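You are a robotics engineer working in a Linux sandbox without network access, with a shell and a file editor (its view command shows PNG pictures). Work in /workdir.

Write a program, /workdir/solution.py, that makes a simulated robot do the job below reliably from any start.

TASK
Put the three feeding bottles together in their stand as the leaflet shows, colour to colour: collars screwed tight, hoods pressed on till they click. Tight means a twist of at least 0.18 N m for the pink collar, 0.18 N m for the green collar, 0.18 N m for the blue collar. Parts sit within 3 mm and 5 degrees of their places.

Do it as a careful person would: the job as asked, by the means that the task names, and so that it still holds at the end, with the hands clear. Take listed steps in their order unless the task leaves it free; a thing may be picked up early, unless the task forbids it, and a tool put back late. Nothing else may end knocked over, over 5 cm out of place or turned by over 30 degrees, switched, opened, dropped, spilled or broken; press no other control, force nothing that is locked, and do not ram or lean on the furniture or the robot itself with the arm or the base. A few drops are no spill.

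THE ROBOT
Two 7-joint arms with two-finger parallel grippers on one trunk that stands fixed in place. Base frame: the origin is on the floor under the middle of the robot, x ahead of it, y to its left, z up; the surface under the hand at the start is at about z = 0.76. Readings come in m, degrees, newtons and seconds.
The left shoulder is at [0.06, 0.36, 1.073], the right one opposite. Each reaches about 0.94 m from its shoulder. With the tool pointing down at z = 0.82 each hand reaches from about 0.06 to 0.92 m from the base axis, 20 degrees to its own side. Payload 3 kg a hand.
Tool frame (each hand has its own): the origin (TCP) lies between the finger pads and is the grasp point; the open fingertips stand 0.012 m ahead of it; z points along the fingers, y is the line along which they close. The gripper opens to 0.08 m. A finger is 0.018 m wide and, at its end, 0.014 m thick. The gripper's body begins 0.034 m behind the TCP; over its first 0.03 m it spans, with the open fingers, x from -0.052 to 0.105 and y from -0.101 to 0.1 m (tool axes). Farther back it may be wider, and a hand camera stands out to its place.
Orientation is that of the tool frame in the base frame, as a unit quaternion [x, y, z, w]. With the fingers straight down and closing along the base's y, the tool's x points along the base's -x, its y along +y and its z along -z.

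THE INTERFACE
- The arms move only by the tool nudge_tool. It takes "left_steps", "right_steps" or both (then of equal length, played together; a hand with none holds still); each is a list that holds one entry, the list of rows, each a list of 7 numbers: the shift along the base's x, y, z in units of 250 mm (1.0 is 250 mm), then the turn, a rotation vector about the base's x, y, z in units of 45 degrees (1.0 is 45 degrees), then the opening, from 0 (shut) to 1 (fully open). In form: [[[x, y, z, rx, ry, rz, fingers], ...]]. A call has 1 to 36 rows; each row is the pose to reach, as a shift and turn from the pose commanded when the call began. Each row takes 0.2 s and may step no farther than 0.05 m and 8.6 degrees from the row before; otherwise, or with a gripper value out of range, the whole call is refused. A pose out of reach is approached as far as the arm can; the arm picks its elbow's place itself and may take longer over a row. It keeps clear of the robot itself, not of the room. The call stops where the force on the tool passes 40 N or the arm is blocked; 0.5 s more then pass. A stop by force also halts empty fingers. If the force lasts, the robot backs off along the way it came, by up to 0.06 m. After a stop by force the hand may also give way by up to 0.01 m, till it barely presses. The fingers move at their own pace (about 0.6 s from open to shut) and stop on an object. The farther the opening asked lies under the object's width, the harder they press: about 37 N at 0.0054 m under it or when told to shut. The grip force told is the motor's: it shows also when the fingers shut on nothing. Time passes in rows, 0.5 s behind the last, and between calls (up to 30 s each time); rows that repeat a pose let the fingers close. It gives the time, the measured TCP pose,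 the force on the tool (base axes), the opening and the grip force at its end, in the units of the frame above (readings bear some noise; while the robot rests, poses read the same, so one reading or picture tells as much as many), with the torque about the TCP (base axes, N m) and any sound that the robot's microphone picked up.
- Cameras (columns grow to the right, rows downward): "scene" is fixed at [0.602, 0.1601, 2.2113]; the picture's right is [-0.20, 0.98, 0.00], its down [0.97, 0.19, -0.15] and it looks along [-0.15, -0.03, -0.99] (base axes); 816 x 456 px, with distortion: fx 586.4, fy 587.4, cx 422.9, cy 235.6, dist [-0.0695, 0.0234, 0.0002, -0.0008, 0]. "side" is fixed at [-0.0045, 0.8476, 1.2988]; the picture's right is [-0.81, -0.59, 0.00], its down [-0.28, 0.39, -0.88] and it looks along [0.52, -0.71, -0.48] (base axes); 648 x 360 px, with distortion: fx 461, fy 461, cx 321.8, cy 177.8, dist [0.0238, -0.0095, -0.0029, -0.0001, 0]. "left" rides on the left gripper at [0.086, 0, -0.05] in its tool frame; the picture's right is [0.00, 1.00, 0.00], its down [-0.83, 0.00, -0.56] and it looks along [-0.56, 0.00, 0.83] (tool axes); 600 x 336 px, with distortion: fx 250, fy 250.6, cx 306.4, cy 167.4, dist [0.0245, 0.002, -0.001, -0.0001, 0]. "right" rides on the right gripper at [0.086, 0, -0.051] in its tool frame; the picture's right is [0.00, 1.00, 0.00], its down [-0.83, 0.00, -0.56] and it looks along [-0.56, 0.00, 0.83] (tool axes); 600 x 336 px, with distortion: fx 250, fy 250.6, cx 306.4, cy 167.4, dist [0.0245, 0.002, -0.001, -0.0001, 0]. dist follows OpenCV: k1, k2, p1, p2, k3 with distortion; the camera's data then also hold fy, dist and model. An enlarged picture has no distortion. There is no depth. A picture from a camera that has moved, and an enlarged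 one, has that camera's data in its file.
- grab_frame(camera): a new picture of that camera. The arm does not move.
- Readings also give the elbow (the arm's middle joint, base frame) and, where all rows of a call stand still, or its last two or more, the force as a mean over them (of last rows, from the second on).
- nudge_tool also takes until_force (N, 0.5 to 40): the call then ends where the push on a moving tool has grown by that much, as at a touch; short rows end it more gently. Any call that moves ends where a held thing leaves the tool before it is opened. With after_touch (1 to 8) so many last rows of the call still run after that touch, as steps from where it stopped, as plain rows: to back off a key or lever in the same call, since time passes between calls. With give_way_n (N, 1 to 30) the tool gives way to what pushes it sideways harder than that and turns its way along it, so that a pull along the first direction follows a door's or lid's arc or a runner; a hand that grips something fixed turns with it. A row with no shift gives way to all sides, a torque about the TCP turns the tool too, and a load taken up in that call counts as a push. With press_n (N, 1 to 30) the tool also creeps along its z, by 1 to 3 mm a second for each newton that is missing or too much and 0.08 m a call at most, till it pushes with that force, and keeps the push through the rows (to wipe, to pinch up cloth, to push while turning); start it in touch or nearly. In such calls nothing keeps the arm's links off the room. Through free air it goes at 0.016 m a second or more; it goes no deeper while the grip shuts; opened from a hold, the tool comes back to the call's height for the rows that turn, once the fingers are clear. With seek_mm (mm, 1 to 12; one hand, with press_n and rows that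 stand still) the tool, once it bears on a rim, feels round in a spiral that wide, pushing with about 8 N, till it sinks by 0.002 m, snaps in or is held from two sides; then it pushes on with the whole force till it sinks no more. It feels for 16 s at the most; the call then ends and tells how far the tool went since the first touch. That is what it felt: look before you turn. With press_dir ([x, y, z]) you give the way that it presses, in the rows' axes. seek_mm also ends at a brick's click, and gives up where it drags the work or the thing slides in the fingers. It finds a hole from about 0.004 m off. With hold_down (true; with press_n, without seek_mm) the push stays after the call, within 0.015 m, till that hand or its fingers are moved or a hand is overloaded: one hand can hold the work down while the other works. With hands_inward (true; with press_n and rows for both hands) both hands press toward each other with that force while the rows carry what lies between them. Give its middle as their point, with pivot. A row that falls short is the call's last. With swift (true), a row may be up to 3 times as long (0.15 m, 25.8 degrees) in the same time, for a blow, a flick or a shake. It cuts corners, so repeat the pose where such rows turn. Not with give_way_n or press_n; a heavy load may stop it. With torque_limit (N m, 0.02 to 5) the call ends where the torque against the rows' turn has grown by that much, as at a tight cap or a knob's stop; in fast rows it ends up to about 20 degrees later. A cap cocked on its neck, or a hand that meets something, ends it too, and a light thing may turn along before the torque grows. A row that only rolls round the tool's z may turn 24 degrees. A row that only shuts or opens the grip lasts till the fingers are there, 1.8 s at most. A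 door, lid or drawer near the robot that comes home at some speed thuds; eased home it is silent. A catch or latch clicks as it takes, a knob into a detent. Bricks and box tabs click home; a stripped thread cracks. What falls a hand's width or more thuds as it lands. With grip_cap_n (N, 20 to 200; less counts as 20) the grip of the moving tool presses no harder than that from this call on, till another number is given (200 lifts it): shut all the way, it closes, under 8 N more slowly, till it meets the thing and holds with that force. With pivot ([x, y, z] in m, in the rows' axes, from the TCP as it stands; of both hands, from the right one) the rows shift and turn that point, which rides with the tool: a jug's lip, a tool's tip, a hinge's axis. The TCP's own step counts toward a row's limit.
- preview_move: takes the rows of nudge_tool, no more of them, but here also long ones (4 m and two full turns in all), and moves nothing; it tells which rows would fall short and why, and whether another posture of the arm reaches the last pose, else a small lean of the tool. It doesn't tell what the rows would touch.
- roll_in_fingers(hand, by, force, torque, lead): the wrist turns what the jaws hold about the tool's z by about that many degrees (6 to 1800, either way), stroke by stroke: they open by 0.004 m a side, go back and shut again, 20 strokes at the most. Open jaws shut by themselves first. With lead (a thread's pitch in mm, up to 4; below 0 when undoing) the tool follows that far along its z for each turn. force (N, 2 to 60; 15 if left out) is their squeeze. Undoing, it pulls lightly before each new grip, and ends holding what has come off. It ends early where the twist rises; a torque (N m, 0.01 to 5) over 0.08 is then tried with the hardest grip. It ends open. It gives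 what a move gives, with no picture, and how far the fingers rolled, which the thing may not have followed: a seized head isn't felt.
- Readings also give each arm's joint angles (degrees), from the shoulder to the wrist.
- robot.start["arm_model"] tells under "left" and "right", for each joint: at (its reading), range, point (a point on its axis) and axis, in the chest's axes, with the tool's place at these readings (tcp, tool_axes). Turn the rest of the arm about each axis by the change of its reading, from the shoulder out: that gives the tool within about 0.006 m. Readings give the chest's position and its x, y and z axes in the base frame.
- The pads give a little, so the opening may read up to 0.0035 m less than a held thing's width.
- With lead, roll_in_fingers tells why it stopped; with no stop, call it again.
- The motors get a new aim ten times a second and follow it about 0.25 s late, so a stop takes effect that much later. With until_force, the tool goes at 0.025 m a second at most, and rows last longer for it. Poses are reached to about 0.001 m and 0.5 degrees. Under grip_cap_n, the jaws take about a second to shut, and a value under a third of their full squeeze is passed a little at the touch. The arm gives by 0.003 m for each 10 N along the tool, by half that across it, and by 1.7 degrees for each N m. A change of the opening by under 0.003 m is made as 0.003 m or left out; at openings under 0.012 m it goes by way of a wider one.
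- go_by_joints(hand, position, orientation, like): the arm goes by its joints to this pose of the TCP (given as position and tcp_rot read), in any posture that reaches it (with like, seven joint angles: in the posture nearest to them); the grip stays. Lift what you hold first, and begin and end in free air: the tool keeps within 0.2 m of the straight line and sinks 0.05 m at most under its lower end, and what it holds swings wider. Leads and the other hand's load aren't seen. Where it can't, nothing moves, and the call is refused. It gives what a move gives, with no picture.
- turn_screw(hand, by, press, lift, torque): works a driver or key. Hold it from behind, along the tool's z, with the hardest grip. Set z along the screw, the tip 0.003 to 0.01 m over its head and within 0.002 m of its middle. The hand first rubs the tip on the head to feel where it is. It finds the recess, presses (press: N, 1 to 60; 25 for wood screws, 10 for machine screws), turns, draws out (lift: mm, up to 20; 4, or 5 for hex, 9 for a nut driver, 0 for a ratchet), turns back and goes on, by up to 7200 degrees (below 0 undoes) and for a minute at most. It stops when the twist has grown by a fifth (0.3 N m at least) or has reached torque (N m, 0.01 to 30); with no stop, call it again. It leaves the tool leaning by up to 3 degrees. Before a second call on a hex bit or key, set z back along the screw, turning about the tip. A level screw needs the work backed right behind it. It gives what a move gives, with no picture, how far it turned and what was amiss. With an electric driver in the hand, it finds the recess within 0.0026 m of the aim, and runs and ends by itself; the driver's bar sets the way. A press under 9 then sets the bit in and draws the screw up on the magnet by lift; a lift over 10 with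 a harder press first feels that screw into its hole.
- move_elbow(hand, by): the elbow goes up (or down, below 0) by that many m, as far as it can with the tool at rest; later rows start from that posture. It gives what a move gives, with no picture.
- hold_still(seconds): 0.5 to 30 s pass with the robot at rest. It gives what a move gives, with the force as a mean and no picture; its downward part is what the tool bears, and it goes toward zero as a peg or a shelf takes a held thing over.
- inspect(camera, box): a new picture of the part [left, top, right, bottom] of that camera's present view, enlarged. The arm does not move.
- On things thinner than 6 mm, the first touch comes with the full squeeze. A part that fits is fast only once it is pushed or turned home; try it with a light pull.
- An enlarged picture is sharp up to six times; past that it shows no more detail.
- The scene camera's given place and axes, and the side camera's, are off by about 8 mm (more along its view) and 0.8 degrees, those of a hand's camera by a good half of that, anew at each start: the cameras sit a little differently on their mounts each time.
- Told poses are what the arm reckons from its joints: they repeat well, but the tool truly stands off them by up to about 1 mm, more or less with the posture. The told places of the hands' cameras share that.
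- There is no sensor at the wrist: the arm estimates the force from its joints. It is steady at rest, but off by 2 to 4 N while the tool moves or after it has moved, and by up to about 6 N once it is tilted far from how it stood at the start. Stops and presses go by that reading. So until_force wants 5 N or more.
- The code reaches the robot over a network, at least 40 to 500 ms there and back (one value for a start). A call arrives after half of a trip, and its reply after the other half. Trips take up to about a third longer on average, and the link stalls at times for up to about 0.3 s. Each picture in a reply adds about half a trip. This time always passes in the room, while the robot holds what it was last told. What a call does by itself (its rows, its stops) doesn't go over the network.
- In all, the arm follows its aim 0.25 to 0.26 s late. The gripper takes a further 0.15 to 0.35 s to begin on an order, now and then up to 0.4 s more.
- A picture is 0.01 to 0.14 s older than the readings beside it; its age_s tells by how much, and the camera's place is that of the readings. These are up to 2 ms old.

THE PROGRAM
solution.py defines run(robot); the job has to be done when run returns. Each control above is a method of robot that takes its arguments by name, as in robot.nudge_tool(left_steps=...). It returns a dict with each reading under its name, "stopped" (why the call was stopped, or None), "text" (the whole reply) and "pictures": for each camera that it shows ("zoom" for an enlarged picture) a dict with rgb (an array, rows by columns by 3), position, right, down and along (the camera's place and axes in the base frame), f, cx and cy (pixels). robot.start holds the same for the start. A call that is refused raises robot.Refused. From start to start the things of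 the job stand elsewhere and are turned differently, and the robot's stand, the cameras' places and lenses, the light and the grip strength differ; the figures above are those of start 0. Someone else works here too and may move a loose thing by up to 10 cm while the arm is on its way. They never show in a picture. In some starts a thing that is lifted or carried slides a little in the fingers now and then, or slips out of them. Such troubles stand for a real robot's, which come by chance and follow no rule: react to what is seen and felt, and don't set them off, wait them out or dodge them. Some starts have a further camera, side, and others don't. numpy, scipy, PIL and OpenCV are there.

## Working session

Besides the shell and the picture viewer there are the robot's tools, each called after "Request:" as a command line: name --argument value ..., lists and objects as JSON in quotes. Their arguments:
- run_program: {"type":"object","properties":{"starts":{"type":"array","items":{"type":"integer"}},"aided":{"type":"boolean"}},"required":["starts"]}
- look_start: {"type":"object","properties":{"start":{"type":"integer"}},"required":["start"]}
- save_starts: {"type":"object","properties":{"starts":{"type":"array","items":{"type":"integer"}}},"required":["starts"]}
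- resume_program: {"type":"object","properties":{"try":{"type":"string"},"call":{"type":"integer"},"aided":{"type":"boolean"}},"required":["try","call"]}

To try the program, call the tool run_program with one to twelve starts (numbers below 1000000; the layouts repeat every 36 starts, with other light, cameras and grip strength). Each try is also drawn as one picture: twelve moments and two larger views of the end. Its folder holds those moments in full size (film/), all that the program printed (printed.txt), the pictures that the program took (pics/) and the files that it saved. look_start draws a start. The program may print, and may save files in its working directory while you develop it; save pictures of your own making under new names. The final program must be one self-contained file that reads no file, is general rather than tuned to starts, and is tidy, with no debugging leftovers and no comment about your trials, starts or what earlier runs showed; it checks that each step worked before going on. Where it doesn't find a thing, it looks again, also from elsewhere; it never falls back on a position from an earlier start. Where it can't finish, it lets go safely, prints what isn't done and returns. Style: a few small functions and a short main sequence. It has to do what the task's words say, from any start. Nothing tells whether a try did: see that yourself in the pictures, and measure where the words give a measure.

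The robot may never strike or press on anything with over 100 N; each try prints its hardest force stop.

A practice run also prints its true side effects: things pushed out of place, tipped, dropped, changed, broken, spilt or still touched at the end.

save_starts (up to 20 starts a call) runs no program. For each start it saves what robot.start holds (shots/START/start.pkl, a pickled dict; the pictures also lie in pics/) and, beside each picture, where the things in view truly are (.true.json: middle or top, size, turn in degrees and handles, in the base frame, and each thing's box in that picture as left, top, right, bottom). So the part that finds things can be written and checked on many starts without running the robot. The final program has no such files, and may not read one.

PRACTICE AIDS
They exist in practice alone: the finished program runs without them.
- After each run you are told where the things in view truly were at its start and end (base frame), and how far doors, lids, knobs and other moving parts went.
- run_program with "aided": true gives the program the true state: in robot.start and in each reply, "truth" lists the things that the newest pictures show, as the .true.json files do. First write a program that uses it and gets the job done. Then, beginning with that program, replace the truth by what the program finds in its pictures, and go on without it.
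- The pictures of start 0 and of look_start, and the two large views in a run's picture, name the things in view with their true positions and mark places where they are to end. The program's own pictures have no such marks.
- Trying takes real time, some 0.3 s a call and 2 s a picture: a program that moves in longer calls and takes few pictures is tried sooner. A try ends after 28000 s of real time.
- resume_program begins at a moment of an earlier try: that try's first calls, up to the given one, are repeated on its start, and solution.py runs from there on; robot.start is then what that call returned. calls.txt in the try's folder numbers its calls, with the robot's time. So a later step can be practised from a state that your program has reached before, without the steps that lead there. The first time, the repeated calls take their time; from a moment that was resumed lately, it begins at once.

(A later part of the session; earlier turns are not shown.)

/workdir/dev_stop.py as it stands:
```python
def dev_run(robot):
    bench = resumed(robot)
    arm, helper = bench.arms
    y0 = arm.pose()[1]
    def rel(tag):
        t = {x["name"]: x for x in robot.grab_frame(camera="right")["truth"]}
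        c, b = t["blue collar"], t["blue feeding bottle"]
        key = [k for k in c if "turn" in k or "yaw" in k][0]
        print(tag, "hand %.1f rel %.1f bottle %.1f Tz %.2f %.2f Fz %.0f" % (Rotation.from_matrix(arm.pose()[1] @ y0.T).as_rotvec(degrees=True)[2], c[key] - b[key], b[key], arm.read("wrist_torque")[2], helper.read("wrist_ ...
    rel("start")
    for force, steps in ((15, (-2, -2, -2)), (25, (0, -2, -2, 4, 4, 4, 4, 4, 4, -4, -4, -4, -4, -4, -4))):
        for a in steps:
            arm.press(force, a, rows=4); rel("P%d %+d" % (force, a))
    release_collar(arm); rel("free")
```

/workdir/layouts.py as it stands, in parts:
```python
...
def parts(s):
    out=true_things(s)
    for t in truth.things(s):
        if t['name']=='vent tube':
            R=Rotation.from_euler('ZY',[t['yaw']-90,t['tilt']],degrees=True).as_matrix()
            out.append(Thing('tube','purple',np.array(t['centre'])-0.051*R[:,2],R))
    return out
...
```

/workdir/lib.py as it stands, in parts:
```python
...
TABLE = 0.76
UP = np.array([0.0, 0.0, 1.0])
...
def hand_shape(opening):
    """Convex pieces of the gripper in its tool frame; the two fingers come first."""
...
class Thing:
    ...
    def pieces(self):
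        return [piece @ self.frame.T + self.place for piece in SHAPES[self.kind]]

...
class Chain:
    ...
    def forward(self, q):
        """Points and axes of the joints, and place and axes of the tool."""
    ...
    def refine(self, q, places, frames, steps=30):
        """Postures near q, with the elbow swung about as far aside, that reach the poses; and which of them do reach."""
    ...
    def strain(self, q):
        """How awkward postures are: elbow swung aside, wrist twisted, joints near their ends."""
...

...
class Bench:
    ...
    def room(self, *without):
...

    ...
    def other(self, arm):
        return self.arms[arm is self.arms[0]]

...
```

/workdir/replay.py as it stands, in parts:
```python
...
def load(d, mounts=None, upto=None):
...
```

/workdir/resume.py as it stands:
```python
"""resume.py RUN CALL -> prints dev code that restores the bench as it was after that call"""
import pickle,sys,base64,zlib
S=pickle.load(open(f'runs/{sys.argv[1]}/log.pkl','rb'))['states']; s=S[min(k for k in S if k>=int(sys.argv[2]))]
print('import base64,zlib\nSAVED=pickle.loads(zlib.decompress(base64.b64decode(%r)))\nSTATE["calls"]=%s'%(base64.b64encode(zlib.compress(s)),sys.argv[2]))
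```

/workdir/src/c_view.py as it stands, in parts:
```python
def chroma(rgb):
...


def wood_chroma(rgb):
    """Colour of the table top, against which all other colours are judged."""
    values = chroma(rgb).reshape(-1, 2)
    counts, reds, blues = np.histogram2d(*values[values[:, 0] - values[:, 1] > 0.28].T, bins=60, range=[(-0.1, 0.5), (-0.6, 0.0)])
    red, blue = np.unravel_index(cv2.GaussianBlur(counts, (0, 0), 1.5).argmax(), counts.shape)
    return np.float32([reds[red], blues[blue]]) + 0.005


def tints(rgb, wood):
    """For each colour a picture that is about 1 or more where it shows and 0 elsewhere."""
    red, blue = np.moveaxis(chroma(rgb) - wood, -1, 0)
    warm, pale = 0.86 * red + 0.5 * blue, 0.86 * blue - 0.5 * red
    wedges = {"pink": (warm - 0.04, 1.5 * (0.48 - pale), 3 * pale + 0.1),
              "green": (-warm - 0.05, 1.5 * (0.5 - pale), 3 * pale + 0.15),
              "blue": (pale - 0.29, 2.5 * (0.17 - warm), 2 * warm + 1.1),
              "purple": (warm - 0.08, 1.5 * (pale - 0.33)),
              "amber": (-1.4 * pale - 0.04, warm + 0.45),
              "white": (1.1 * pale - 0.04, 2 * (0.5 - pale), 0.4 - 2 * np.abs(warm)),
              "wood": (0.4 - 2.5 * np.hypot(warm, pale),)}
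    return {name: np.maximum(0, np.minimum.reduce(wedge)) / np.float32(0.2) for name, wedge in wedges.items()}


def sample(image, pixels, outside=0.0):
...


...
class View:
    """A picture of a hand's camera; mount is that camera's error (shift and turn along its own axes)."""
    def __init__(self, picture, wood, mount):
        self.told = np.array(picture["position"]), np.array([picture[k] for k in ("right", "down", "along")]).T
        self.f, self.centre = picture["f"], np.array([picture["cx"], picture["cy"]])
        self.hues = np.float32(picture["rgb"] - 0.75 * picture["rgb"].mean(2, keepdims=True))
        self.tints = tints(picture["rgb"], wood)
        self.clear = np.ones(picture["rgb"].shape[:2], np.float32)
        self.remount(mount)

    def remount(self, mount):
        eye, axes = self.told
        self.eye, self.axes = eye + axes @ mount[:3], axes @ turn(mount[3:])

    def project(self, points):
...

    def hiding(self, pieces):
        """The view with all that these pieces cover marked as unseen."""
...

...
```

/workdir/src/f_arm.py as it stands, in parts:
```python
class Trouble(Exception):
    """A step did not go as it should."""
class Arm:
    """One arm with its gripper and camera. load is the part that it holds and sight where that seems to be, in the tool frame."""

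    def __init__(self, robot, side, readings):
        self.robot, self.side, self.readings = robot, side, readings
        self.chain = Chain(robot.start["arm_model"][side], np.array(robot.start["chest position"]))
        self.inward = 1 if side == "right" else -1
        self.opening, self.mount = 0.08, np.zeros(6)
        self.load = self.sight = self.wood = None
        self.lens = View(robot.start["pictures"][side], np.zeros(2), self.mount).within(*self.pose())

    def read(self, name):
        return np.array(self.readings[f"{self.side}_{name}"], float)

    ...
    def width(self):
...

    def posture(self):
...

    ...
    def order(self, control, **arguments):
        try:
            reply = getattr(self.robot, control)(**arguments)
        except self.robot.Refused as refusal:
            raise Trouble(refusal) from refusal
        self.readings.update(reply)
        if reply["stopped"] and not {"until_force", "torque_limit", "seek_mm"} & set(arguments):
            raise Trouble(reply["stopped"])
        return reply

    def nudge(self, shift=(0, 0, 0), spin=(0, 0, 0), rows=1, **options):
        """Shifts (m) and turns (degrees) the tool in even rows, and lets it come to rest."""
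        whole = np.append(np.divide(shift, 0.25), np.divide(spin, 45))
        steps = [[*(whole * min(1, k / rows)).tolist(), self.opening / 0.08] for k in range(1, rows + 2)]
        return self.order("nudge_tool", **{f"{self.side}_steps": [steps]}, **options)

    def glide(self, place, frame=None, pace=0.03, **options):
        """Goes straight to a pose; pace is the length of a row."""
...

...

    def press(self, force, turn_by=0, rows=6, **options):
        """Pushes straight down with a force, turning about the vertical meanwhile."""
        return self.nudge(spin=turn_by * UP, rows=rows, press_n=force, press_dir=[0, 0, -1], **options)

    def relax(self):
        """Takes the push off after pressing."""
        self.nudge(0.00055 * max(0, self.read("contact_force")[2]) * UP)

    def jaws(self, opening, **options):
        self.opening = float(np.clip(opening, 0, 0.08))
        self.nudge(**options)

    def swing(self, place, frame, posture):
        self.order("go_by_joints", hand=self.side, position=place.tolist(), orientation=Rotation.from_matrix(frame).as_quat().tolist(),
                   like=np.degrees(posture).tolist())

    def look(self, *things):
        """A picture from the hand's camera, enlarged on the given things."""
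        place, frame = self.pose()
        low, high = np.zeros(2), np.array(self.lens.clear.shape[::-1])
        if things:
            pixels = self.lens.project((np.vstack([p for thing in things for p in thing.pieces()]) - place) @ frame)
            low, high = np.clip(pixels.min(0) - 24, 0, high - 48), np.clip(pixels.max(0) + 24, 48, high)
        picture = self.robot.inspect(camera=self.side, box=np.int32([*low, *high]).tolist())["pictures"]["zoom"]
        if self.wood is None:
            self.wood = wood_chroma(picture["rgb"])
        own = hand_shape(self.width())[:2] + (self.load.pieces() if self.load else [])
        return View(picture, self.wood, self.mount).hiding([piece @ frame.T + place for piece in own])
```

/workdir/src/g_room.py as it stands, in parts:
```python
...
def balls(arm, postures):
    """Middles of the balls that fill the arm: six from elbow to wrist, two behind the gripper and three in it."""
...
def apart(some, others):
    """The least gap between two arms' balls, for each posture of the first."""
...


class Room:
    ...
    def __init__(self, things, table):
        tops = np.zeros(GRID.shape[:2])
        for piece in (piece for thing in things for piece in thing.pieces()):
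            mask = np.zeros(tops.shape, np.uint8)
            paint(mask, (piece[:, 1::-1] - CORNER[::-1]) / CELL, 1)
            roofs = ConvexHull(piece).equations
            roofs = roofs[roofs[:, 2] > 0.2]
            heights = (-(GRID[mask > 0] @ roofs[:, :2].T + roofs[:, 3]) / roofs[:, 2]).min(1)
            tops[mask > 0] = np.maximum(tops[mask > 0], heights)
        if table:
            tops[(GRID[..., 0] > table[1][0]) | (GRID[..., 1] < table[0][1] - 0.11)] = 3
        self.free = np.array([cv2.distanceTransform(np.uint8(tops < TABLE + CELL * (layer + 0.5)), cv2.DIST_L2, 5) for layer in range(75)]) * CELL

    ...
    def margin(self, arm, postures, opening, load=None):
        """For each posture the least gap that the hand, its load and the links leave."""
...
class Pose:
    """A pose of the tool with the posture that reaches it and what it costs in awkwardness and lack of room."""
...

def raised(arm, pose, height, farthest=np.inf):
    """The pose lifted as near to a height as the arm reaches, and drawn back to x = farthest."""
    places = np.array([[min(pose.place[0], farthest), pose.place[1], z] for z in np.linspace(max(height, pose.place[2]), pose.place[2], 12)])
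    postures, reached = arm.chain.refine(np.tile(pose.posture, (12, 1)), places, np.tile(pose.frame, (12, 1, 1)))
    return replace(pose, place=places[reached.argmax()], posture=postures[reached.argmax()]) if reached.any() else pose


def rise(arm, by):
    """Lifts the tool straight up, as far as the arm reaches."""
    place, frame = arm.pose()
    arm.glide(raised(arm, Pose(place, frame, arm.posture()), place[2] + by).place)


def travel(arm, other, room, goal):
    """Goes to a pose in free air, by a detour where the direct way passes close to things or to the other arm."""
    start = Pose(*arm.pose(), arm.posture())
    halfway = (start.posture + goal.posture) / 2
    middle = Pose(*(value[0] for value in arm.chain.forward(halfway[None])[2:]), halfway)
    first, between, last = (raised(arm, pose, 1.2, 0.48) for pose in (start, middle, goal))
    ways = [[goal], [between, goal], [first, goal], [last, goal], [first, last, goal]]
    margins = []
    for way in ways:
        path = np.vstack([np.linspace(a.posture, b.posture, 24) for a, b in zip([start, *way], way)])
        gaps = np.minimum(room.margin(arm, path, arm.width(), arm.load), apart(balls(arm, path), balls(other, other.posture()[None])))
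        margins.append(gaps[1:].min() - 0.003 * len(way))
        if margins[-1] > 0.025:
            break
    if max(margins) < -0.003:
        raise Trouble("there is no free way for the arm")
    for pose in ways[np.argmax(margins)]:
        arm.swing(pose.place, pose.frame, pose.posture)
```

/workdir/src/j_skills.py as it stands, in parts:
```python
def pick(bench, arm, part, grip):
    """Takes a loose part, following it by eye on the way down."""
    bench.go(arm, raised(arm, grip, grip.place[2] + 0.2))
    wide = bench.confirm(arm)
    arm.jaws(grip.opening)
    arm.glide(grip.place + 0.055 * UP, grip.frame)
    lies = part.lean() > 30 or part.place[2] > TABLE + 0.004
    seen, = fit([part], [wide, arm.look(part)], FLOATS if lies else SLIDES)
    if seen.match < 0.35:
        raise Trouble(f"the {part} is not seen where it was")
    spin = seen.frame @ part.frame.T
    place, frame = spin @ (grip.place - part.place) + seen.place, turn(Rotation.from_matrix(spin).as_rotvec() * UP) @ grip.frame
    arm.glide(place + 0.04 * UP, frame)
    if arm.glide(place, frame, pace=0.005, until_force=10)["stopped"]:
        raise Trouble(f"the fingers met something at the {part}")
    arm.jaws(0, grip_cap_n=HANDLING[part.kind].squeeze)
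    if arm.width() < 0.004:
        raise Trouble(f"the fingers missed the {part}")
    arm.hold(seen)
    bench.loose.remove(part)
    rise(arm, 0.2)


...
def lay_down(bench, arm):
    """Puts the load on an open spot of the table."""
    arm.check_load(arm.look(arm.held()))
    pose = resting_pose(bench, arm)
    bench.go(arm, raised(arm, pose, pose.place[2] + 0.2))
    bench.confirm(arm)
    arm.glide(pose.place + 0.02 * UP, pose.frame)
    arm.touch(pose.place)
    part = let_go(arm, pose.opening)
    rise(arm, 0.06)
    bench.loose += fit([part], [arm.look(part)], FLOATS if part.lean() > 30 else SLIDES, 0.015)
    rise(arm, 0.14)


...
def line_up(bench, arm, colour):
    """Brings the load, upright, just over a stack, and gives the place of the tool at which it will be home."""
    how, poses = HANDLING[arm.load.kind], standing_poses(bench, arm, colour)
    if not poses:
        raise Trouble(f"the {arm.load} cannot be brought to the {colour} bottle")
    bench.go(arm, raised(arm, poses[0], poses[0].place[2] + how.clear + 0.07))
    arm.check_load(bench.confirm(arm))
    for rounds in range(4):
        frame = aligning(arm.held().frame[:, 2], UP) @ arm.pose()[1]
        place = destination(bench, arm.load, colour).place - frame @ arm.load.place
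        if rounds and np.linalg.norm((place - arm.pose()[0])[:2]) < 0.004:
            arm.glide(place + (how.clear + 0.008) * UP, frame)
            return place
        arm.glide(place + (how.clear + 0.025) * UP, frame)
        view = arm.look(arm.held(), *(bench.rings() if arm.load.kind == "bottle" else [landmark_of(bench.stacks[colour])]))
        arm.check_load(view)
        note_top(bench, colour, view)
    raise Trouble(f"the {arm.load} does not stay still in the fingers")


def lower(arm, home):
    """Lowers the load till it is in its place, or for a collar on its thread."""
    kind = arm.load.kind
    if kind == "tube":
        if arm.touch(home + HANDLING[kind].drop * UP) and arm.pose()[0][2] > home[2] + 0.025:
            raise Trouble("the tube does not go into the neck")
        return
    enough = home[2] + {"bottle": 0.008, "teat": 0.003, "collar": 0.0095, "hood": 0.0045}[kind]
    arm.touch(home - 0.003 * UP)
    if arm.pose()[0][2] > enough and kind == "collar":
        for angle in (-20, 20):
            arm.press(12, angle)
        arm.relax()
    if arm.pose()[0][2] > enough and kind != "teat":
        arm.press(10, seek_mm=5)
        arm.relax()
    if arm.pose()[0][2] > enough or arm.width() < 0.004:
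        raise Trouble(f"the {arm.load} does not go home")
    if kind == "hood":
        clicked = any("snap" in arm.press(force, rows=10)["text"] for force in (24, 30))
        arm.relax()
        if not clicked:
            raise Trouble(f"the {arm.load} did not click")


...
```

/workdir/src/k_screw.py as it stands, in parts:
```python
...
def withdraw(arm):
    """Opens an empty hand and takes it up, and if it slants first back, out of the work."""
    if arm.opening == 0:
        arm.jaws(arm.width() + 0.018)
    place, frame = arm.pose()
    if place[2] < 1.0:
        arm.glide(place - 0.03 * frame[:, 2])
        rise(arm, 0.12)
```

```bash
cd /workdir && grep -n "!! stopped in row \(6\|12\)" -B9 runs/028_start12/trace.txt | cut -d- -f2- | cut -c1-130 | tr -s ' '; echo; grep "press\|touch" runs/028_start0/trace.txt | cut -c1-130 | tr -s ' ' | sed "s/{'press_n': //; s/stopped in row \([0-9]*\).*/STOP \1/"
```

```text
 289 491.6 r take_collar [0.4741, 0.1364, 0.9022] F [1.1, -1.6, -0.6] Tz 0.02 w 0.0638 
 290 493.7 r jaws [0.4741, 0.1364, 0.9021] F [1.1, -1.6, -0.6] Tz 0.01 w 0.0469 
 291 496.9 r press {'press_n': 24} [0.4766, 0.1369, 0.8979] F [-0.6, -5.3, 23.6] Tz 0.18 0.09 w 0.0469 
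 292 498.0 r relax [0.4744, 0.1366, 0.8978] F [0.7, -0.4, 2.5] Tz 0.11 w 0.0469 
 293 499.6 r jaws [0.4743, 0.1362, 0.8973] F [1.0, -0.7, -0.3] Tz 0.14 w 0.0639 
 294 502.1 r release_collar [0.4744, 0.1361, 0.8996] F [0.9, 0.4, -0.8] Tz 0.0 w 0.0639 
 295 503.3 r take_collar [0.4744, 0.1364, 0.9006] F [1.0, 0.4, -1.0] Tz -0.05 w 0.0639 
 296 505.4 r jaws [0.4742, 0.1362, 0.9006] F [0.4, 0.3, -1.0] Tz 0.02 w 0.0456 
 297 507.3 r press {'press_n': 24} [0.4757, 0.1375, 0.8977] F [-0.5, -1.1, 0.0] Tz 0.15 0.0 w 0.0457 stopped in row 6 (right ha
427: 297 507.3 !! stopped in row 6 (right hand): the force on the tool passed its limit at 40 N (the readings are from after the 
-
 355 602.7 r take_collar [0.5541, 0.1117, 0.9054] F [0.5, -0.3, -1.1] Tz 0.09 w 0.0636 
 356 604.8 r jaws [0.5541, 0.1117, 0.9055] F [0.5, -0.4, -1.1] Tz 0.08 w 0.0469 
 357 608.0 r press {'press_n': 24} [0.5568, 0.1125, 0.9013] F [-0.7, -2.8, 23.7] Tz 0.09 0.19 w 0.0469 
 358 609.2 r relax [0.5556, 0.1116, 0.9016] F [2.6, -0.8, 2.4] Tz 0.08 w 0.0469 
 359 610.7 r jaws [0.5546, 0.1119, 0.9013] F [1.5, 0.0, 1.7] Tz 0.11 w 0.0639 
 360 613.3 r release_collar [0.5554, 0.1113, 0.9023] F [0.3, -0.3, 0.4] Tz 0.03 w 0.0639 
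 361 614.5 r take_collar [0.5542, 0.1115, 0.903] F [0.3, -0.2, -1.7] Tz 0.01 w 0.0639 
 362 616.5 r jaws [0.5534, 0.1118, 0.903] F [1.2, 0.3, -1.6] Tz 0.07 w 0.0456 
 363 619.9 r press {'press_n': 24} [0.5575, 0.1129, 0.9] F [1.3, -0.4, 1.5] Tz 0.04 0.15 w 0.0456 stopped in row 12 (right hand
509: 363 619.9 !! stopped in row 12 (right hand): the force on the tool passed its limit at 40 N (the readings are from after the

 42 70.9 l touch [0.5486, 0.2103, 0.8817] F [0.0, -0.2, 1.4] Tz 0.14 w 0.0389 STOP 8
 63 99.1 l touch [0.5601, 0.126, 0.8816] F [-0.4, 0.8, -0.2] Tz 0.17 w 0.0393 STOP 8
 84 128.8 l touch [0.5721, 0.0415, 0.8824] F [-0.8, 1.0, -0.3] Tz 0.19 w 0.0389 STOP 8
 104 162.9 l touch [0.5516, 0.2118, 0.9012] F [-0.1, 1.4, -2.4] Tz 0.11 w 0.0372 
 123 198.5 l touch [0.4093, 0.1913, 0.7808] F [0.1, -0.6, 1.1] Tz 0.1 w 0.0067 
 146 235.2 r touch [0.5561, 0.1215, 0.9019] F [1.9, -1.3, 0.7] Tz 0.37 w 0.0374 
 166 269.8 l touch [0.4187, 0.1847, 0.7796] F [-0.3, -0.1, -0.6] Tz 0.16 w 0.0067 
 187 303.8 r touch [0.5786, 0.0411, 0.9009] F [-0.5, 0.0, 1.7] Tz 0.03 w 0.0374 
 207 334.3 r touch [0.5499, 0.2087, 0.9027] F [0.0, -0.5, 3.1] Tz 0.07 w 0.0199 
 227 362.3 r touch [0.5598, 0.1271, 0.9027] F [-2.0, -0.6, 5.2] Tz 0.03 w 0.0199 
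 247 389.9 r touch [0.5724, 0.0434, 0.9029] F [-1.9, -1.5, 4.8] Tz 0.11 w 0.0199 
 268 420.1 r touch [0.5488, 0.2077, 0.904] F [-0.4, -0.1, 1.6] Tz 0.09 w 0.0469 STOP 13
 277 434.1 r press 24} [0.5493, 0.2105, 0.9025] F [-3.5, 0.1, 22.3] Tz 0.24 -0.1 w 0.0459 
 283 445.6 r press 24} [0.549, 0.2106, 0.9006] F [-4.4, -2.0, 24.9] Tz 0.0 0.0 w 0.0469 
 292 461.8 r press 24} [0.5517, 0.2091, 0.8892] F [3.1, 0.1, 22.5] Tz -0.01 -0.05 w 0.0475 
 314 494.0 r touch [0.5589, 0.1256, 0.9046] F [-1.7, -0.4, 2.7] Tz 0.09 w 0.0466 STOP 13
 323 510.2 r press 24} [0.5607, 0.128, 0.9036] F [-1.4, -3.3, 22.4] Tz 0.04 0.02 w 0.0468 
 329 521.1 r press 24} [0.5613, 0.1274, 0.9008] F [0.2, -0.9, 22.1] Tz 0.05 0.01 w 0.0457 
 335 532.4 r press 24} [0.5603, 0.1271, 0.9012] F [-2.4, -2.6, 23.3] Tz 0.21 -0.11 w 0.0468 
 341 543.6 r press 24} [0.5603, 0.1276, 0.8972] F [-2.4, -1.2, 23.9] Tz 0.3 0.02 w 0.0456 
 347 554.9 r press 24} [0.5605, 0.1275, 0.8982] F [-2.9, -2.0, 23.5] Tz 0.15 -0.01 w 0.0469 
 369 585.1 r touch [0.5725, 0.0428, 0.9045] F [0.0, 0.1, 1.7] Tz 0.12 w 0.0469 STOP 13
 378 602.5 r press 24} [0.5744, 0.0437, 0.9027] F [-3.4, -2.7, 22.3] Tz 0.18 -0.08 w 0.0457 
 384 614.0 r press 24} [0.5736, 0.044, 0.9019] F [-5.2, -4.0, 23.9] Tz 0.15 0.05 w 0.0469 
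 390 625.3 r press 24} [0.5741, 0.044, 0.8998] F [-4.8, -2.1, 22.7] Tz -0.01 0.05 w 0.0456 
 396 636.6 r press 24} [0.5738, 0.0441, 0.8991] F [-4.6, -4.1, 24.3] Tz 0.23 0.1 w 0.0469 
 402 647.9 r press 24} [0.5736, 0.044, 0.8978] F [-3.7, -2.0, 24.1] Tz 0.3 0.11 w 0.0456 
 421 680.2 r press 25} [0.5488, 0.2109, 0.8998] F [-6.0, -5.9, 24.0] Tz 0.09 0.25 w 0.0457 
 422 684.1 r press 25, 'torque_limit': 0.45} [0.5491, 0.2116, 0.8995] F [-4.2, -6.1, 26.1] Tz 0.09 0.24 w 0.0457 
 431 697.3 r press 25} [0.549, 0.2115, 0.9013] F [-4.3, -7.4, 25.3] Tz 0.05 0.23 w 0.0456 
 432 702.0 r press 25, 'torque_limit': 0.45} [0.5491, 0.212, 0.9007] F [-3.8, -6.6, 24.3] Tz 0.15 0.25 w 0.0456 
 438 710.9 r press 25} [0.5492, 0.2118, 0.9001] F [-5.0, -6.0, 27.5] Tz 0.21 0.38 w 0.0456 
 439 714.8 r press 25, 'torque_limit': 0.45} [0.5494, 0.2124, 0.8995] F [-4.7, -6.9, 24.0] Tz 0.14 0.06 w 0.0456 
 445 723.7 r press 25} [0.5493, 0.2109, 0.9011] F [-5.7, -5.8, 24.8] Tz 0.16 0.1 w 0.0456 
 446 727.5 r press 25, 'torque_limit': 0.45} [0.5492, 0.2119, 0.9006] F [-6.4, -6.8, 25.3] Tz 0.03 0.08 w 0.0456 
 452 736.0 r press 25} [0.5492, 0.211, 0.9006] F [-4.4, -8.6, 24.5] Tz 0.04 0.23 w 0.0456 
 453 739.9 r press 25, 'torque_limit': 0.45} [0.5491, 0.2118, 0.8998] F [-2.8, -5.5, 23.0] Tz 0.13 0.1 w 0.0456 
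 459 749.3 r press 25} [0.5488, 0.2112, 0.9006] F [-3.5, -5.8, 22.7] Tz -0.02 0.14 w 0.0456 
 460 754.4 r press 25, 'torque_limit': 0.45} [0.549, 0.2119, 0.8998] F [-5.4, -5.5, 24.0] Tz 0.15 0.03 w 0.0456 
 466 763.8 r press 25} [0.5488, 0.2115, 0.9] F [-4.4, -7.3, 24.1] Tz 0.07 0.16 w 0.0456 
 467 767.7 r press 25, 'torque_limit': 0.45} [0.5488, 0.2122, 0.8991] F [-5.9, -6.6, 25.5] Tz 0.12 0.16 w 0.0456 
 473 776.5 r press 25} [0.5488, 0.2106, 0.9007] F [-5.0, -6.1, 24.1] Tz 0.14 0.13 w 0.0456 
 474 779.8 r press 25, 'torque_limit': 0.45} [0.5484, 0.2117, 0.8997] F [1.9, -0.1, 1.2] Tz 0.05 0.3 w 0.0457 stopp
 475 781.5 r press 25} [0.549, 0.2129, 0.8996] F [-4.2, -6.9, 24.6] Tz 0.19 0.11 w 0.0456 
 476 783.6 r press 25} [0.549, 0.2132, 0.8992] F [-5.7, -6.8, 25.3] Tz 0.7 -0.41 w 0.0457 
 498 827.7 l press 25} [0.5601, 0.1248, 0.8977] F [-2.5, 0.6, 24.5] Tz -0.01 0.4 w 0.0456 
 499 829.0 l press 25, 'torque_limit': 0.45} [0.5606, 0.1248, 0.8977] F [-2.3, 1.6, 2.1] Tz -0.15 0.54 w 0.0456 sto
 500 830.7 l press 25} [0.5615, 0.1249, 0.897] F [-4.5, 4.3, 20.6] Tz -0.21 0.5 w 0.0456 
 501 832.8 l press 25} [0.5614, 0.1252, 0.8966] F [-7.7, 3.9, 24.2] Tz 0.32 0.22 w 0.0456 
 507 841.4 l press 25} [0.56, 0.1249, 0.8972] F [-6.8, 4.9, 23.6] Tz -0.19 0.56 w 0.0462 
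 508 842.7 l press 25, 'torque_limit': 0.45} [0.5597, 0.1252, 0.8971] F [0.1, 1.6, 1.3] Tz 0.09 0.53 w 0.0457 stopp
 509 844.4 l press 25} [0.5604, 0.1249, 0.8964] F [-6.4, 4.3, 23.0] Tz -0.33 0.85 w 0.0457 
 510 846.5 l press 25} [0.5603, 0.125, 0.8964] F [-8.9, 3.1, 25.0] Tz 0.62 -0.29 w 0.0457 
 614 1008.2 r touch [0.5486, 0.2103, 0.9101] F [-1.9, -0.3, 6.4] Tz 0.08 w 0.0525 
 615 1011.1 r press 24} [0.5499, 0.2124, 0.9084] F [-1.9, -3.0, 24.0] Tz 0.03 0.02 w 0.0525 heard: snap
 636 1043.0 r touch [0.5608, 0.125, 0.9107] F [-0.8, -2.9, 5.0] Tz 0.17 w 0.0526 
 637 1045.9 r press 24} [0.5617, 0.1266, 0.91] F [-3.0, -3.9, 24.5] Tz 0.1 0.17 w 0.0526 heard: snap
```

```bash
cd /workdir && awk '$1>=283 && $1<=297' runs/028_start0/trace.txt | cut -c1-130 | tr -s ' '; awk '$1>=419 && $1<=432' runs/028_start0/trace.txt | cut -c1-130 | tr -s ' '; sed -n 285,290p runs/028_start0/calls.txt | cut -c1-200; grep -c . runs/028_start0/calls.txt; grep "take_collar" -A1 runs/028_start12/trace.txt | grep jaws | awk '{print $NF}' | tr '\n' ' '
```

```text
 283 445.6 r press {'press_n': 24} [0.549, 0.2106, 0.9006] F [-4.4, -2.0, 24.9] Tz 0.0 0.0 w 0.0469 
 284 446.6 r relax [0.5485, 0.2088, 0.9006] F [1.0, 3.6, 3.3] Tz 0.07 w 0.0469 
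 285 448.1 r jaws [0.5491, 0.2078, 0.9] F [0.2, -0.1, 4.2] Tz 0.09 w 0.0639 
 286 450.6 r release_collar [0.5482, 0.2068, 0.9019] F [-3.2, -0.2, 4.4] Tz 0.09 w 0.064 
 287 451.7 r take_collar [0.5496, 0.2081, 0.9025] F [-1.7, 0.0, 2.4] Tz 0.09 w 0.064 
 288 453.7 r jaws [0.55, 0.2093, 0.9064] F [-1.5, -1.5, 9.0] Tz 0.04 w 0.042 
 289 455.6 r jaws [0.5498, 0.2092, 0.9065] F [1.1, -1.0, 1.7] Tz 0.03 w 0.064 
 290 456.7 r take_collar [0.5484, 0.2066, 0.8938] F [-0.2, -0.4, -0.2] Tz 0.11 w 0.064 
 291 458.7 r jaws [0.5484, 0.2065, 0.894] F [-0.6, -0.8, -0.1] Tz 0.11 w 0.0488 
 292 461.8 r press {'press_n': 24} [0.5517, 0.2091, 0.8892] F [3.1, 0.1, 22.5] Tz -0.01 -0.05 w 0.0475 
 293 462.9 r relax [0.5492, 0.2076, 0.8901] F [1.5, 0.9, 5.7] Tz 0.02 w 0.0475 
 294 464.8 r jaws [0.5491, 0.2076, 0.8904] F [0.4, -1.0, 1.7] Tz 0.04 w 0.0645 
 295 465.9 r release_collar [0.5486, 0.2069, 0.8898] F [2.5, -1.6, 3.0] Tz 0.04 w 0.0645 
 296 467.4 r rise [0.5485, 0.2066, 0.9681] F [-2.1, 0.7, -0.7] Tz -0.05 w 0.0645 
 296 467.4 == verify right pink
 297 469.0 r go [0.5489, 0.2073, 1.0064] F [0.4, 0.8, -1.1] Tz -0.04 w 0.0645 
 419 676.4 r take_collar [0.5484, 0.2103, 0.8996] F [0.4, -1.2, -0.4] Tz 0.16 w 0.0636 
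 420 678.5 r jaws [0.5487, 0.2103, 0.8997] F [0.8, -0.2, 1.4] Tz 0.06 w 0.0457 
 421 680.2 r press {'press_n': 25} [0.5488, 0.2109, 0.8998] F [-6.0, -5.9, 24.0] Tz 0.09 0.25 w 0.0457 
 422 684.1 r press {'press_n': 25, 'torque_limit': 0.45} [0.5491, 0.2116, 0.8995] F [-4.2, -6.1, 26.1] Tz 0.09 0.24 w 0.0457 
 423 685.2 r relax [0.5485, 0.2106, 0.8992] F [1.5, -0.2, 4.3] Tz 0.05 w 0.0457 
 424 686.6 r jaws [0.5484, 0.2104, 0.8985] F [-0.9, 0.1, 1.5] Tz 0.07 w 0.0638 
 425 688.0 r release_collar [0.5481, 0.2106, 0.9006] F [-0.8, -0.8, 1.2] Tz 0.0 w 0.0638 
 426 689.0 r take_collar [0.5484, 0.2096, 0.8986] F [-0.8, -2.7, 0.1] Tz 0.03 w 0.0638 
 427 691.0 r jaws [0.5486, 0.2094, 0.8983] F [0.5, -0.5, 2.0] Tz 0.03 w 0.0508 
 428 692.5 r jaws [0.5486, 0.2094, 0.8983] F [0.5, -0.6, 2.0] Tz 0.01 w 0.0638 
 429 693.6 r take_collar [0.5481, 0.2109, 0.9016] F [-0.1, -1.5, -0.2] Tz 0.0 w 0.0638 
 430 695.6 r jaws [0.5484, 0.2104, 0.9013] F [0.7, 0.2, 0.9] Tz 0.0 w 0.0456 
 431 697.3 r press {'press_n': 25} [0.549, 0.2115, 0.9013] F [-4.3, -7.4, 25.3] Tz 0.05 0.23 w 0.0456 
 432 702.0 r press {'press_n': 25, 'torque_limit': 0.45} [0.5491, 0.212, 0.9007] F [-3.8, -6.6, 24.3] Tz 0.15 0.25 w 0.0456 
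285 448.1 s nudge_tool
286 450.6 s nudge_tool
287 451.7 s nudge_tool
288 453.7 s nudge_tool
289 455.6 s nudge_tool
290 456.7 s nudge_tool
643
0.0469 0.0459 0.0469 0.0456 0.0467 0.0462 0.0469 0.0456 0.0462 0.0467 0.0456 0.0469 
```

```bash
cd /workdir
python3 - <<'EOF'
p='src/c_view.py'; s=open(p).read()
a=s.index("def wood_chroma"); b=s.index("def tints")
s=s[:a]+'''def wood_chroma(rgb, pixels):
    """Colour of the table top, which most of the pixels show; all other colours are judged against it."""
    values = sample(chroma(rgb), pixels, (np.nan, np.nan)).reshape(-1, 2)
    wood = np.nanmedian(values, 0)
    for spread in (0.1, 0.06, 0.04, 0.04):
        wood = values[np.linalg.norm(values - wood, axis=1) < spread].mean(0)
    return wood


'''+s[b:]
s=s.replace('''        self.hues = np.float32(picture["rgb"] - 0.75 * picture["rgb"].mean(2, keepdims=True))
        self.tints = tints(picture["rgb"], wood)
        self.clear = np.ones(picture["rgb"].shape[:2], np.float32)
        self.remount(mount)
''','''        self.remount(mount)
        self.wood = wood_chroma(picture["rgb"], self.project(TABLE_MIDDLE)) if wood is None else wood
        self.hues = np.float32(picture["rgb"] - 0.75 * picture["rgb"].mean(2, keepdims=True))
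        self.tints = tints(picture["rgb"], self.wood)
        self.clear = np.ones(picture["rgb"].shape[:2], np.float32)
''')
s="TABLE_MIDDLE = np.dstack([*np.mgrid[0.36:0.6:0.004, -0.35:0.6:0.004], np.full((60, 238), TABLE)])\n\n\n"+s
open(p,'w').write(s)

p='src/f_arm.py'; s=open(p).read()
s=s.replace('''        if self.wood is None:
            self.wood = wood_chroma(picture["rgb"])
        own = hand_shape(self.width())[:2] + (self.load.pieces() if self.load else [])
        return View(picture, self.wood, self.mount).hiding(''','''        view, own = View(picture, self.wood, self.mount), hand_shape(self.width())[:2] + (self.load.pieces() if self.load else [])
        self.wood = view.wood
        return view.hiding(''')
s=s.replace('''    """One arm with its gripper and camera. load is the part that it holds and sight where that seems to be, in the tool frame."""''','''    """One arm with its gripper and camera.

    load is the part that it holds and sight where that seems to be, both in the tool frame;
    strain is how far the tool has been pushed off its commanded place.
    """''')
s=s.replace("self.opening, self.mount = 0.08, np.zeros(6)","self.opening, self.mount, self.strain = 0.08, np.zeros(6), np.zeros(3)")
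s=s.replace('''        self.readings.update(reply)
''','''        self.readings.update(reply)
        self.strain = np.zeros(3)
        if "left the tool" in (reply["stopped"] or ""):
            lost, self.load = self.load, None
            raise Trouble(f"the {lost or 'part'} slipped out of the fingers")
''')
s=s.replace('''        whole = np.append(np.divide(shift, 0.25), np.divide(spin, 45))
        steps = [[*(whole * min(1, k / rows)).tolist(), self.opening / 0.08] for k in range(1, rows + 2)]
''','''        whole, ease = np.append(np.divide(shift, 0.25), np.divide(spin, 45)), np.append(self.strain / 0.25, np.zeros(3))
        steps = [[*(ease + whole * min(1, k / rows)).tolist(), self.opening / 0.08] for k in range(1, rows + 2)]
''')
a=s.index("    def press(self"); b=s.index("    def swing")
s=s[:a]+'''    def press(self, force, turn_by=0, rows=6, **options):
        """Pushes straight down with a force, turning about the vertical meanwhile; the next other move takes the push off."""
        self.strain = np.zeros(3)
        reply = self.nudge(spin=turn_by * UP, rows=rows, press_n=force, press_dir=[0, 0, -1], **options)
        if not reply["stopped"]:
            self.strain = 0.00055 * max(0, self.read("contact_force")[2]) * UP
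        return reply

    def jaws(self, opening, **options):
        if self.strain.any():
            self.nudge()
        self.opening, before = float(np.clip(opening, 0, 0.08)), self.pose()[0]
        self.nudge(**options)
        if np.linalg.norm(self.pose()[0] - before) > 0.002 and opening == 0:
            self.strain = self.pose()[0] - before

'''+s[b:]
open(p,'w').write(s)

p='src/g_room.py'; s=open(p).read()
s=s.replace("table[0][1] - 0.11","table[0][1] - 0.125")
a=s.index("def raised("); b=s.index("def rise(")
s=s[:a]+'''def shifted(arm, pose, shift):
    """The pose shifted as far along as the arm reaches."""
    places = pose.place + np.linspace(shift, np.zeros(3), 12)
    postures, reached = arm.chain.refine(np.tile(pose.posture, (12, 1)), places, np.tile(pose.frame, (12, 1, 1)))
    return replace(pose, place=places[reached.argmax()], posture=postures[reached.argmax()]) if reached.any() else pose


'''+s[b:]
s=s.replace('''    place, frame = arm.pose()
    arm.glide(raised(arm, Pose(place, frame, arm.posture()), place[2] + by).place)''','''    arm.glide(shifted(arm, Pose(*arm.pose(), arm.posture()), by * UP).place)''')
a=s.index("def travel(")
s=s[:a]+'''def detours(arm, start, goal):
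    """Lists of poses that lead from a start to a goal: straight, over the top or round the arm's own side."""
    yield [goal]
    halfway = (start.posture + goal.posture) / 2
    poses = start, Pose(*(value[0] for value in arm.chain.forward(halfway[None])[2:]), halfway), goal
    for aside, height in ((0, 1.2), (0.15, 1.0), (0.15, 1.2)):
        first, between, last = (shifted(arm, pose, [min(0, 0.48 - pose.place[0]), -arm.inward * aside, max(0, height - pose.place[2])])
                                for pose in poses)
        yield from ([between, goal], [first, goal], [last, goal], [first, last, goal])


def travel(arm, other, room, goal):
    """Goes to a pose in free air, by a detour where the direct way passes close to things or to the other arm."""
    start, ways = Pose(*arm.pose(), arm.posture()), []
    for way in detours(arm, start, goal):
        path = np.vstack([np.linspace(a.posture, b.posture, 24) for a, b in zip([start, *way], way)])
        gaps = np.minimum(room.margin(arm, path, arm.width(), arm.load), apart(balls(arm, path), balls(other, other.posture()[None])))
        wanted = np.minimum(0.025, np.minimum(gaps[0] + 0.004 * np.arange(len(gaps)), gaps[-1] + 0.004 * np.arange(len(gaps))[::-1]))
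        ways.append(((gaps - wanted).min() - 0.002 * len(way), gaps.min() - min(0, gaps[0], gaps[-1]), way))
        if ways[-1][0] > -0.007:
            break
    _, gap, way = max(ways, key=lambda option: option[0])
    if gap < -0.004:
        raise Trouble("there is no free way for the arm")
    for pose in way:
        arm.swing(pose.place, pose.frame, pose.posture)
'''
open(p,'w').write(s)
import re
for p in ('src/j_skills.py','src/k_screw.py'):
    s=open(p).read()
    s=s.replace("raised(arm, grip, grip.place[2] + 0.2)","shifted(arm, grip, 0.2 * UP)").replace("raised(arm, pose, pose.place[2] + 0.2)","shifted(arm, pose, 0.2 * UP)")
    s=s.replace("raised(arm, poses[0], poses[0].place[2] + how.clear + 0.07)","shifted(arm, poses[0], (how.clear + 0.07) * UP)")
    s=s.replace("        arm.relax()\n","")
    open(p,'w').write(s)
EOF
grep -n "raised\|relax" src/*.py; sed -n '/^def lower/,/^def verify/p' src/j_skills.py
```

```text
src/k_screw.py:14:    arm.relax()
src/k_screw.py:24:    bench.go(arm, raised(arm, start, start.place[2] + 0.08))
src/k_screw.py:58:    travel(helper, bench.other(helper), bench.room(), raised(helper, aside, hold.place[2] + 0.12))
def lower(arm, home):
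    """Lowers the load till it is in its place, or for a collar on its thread."""
    kind = arm.load.kind
    if kind == "tube":
        if arm.touch(home + HANDLING[kind].drop * UP) and arm.pose()[0][2] > home[2] + 0.025:
            raise Trouble("the tube does not go into the neck")
        return
    enough = home[2] + {"bottle": 0.008, "teat": 0.003, "collar": 0.0095, "hood": 0.0045}[kind]
    arm.touch(home - 0.003 * UP)
    if arm.pose()[0][2] > enough and kind == "collar":
        for angle in (-20, 20):
            arm.press(12, angle)
    if arm.pose()[0][2] > enough and kind != "teat":
        arm.press(10, seek_mm=5)
    if arm.pose()[0][2] > enough or arm.width() < 0.004:
        raise Trouble(f"the {arm.load} does not go home")
    if kind == "hood":
        clicked = any("snap" in arm.press(force, rows=10)["text"] for force in (24, 30))
        if not clicked:
            raise Trouble(f"the {arm.load} did not click")


def verify(bench, arm, colour):
```

```bash
cd /workdir && wc -l src/* && cat mk.sh build.sh
```

```text
   39 src/a_head.py
   69 src/b_shapes.py
  144 src/c_view.py
   76 src/d_find.py
   57 src/e_chain.py
  122 src/f_arm.py
  126 src/g_room.py
  122 src/h_bench.py
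  172 src/i_plan.py
  194 src/j_skills.py
  110 src/k_screw.py
   49 src/m_main.py
 1280 total
#!/bin/sh
# mk.sh [RUN CALL]: dev build; with RUN CALL resumes there and runs dev_stop.py
./build.sh lib.py
if [ -n "$1" ]; then (cat lib.py dev_log.py; python3 resume.py $1 $2; cat dev_resume.py dev_stop.py) > solution.py; else cat lib.py dev_log.py > solution.py; fi
python3 -c "import solution"
#!/bin/sh
# concatenates src/*.py into $1
python3 - "$1" <<'PY'
import glob,sys
open(sys.argv[1],'w').write('\n\n\n'.join(open(f).read().strip('\n') for f in sorted(glob.glob('/workdir/src/*.py')))+'\n')
PY
```

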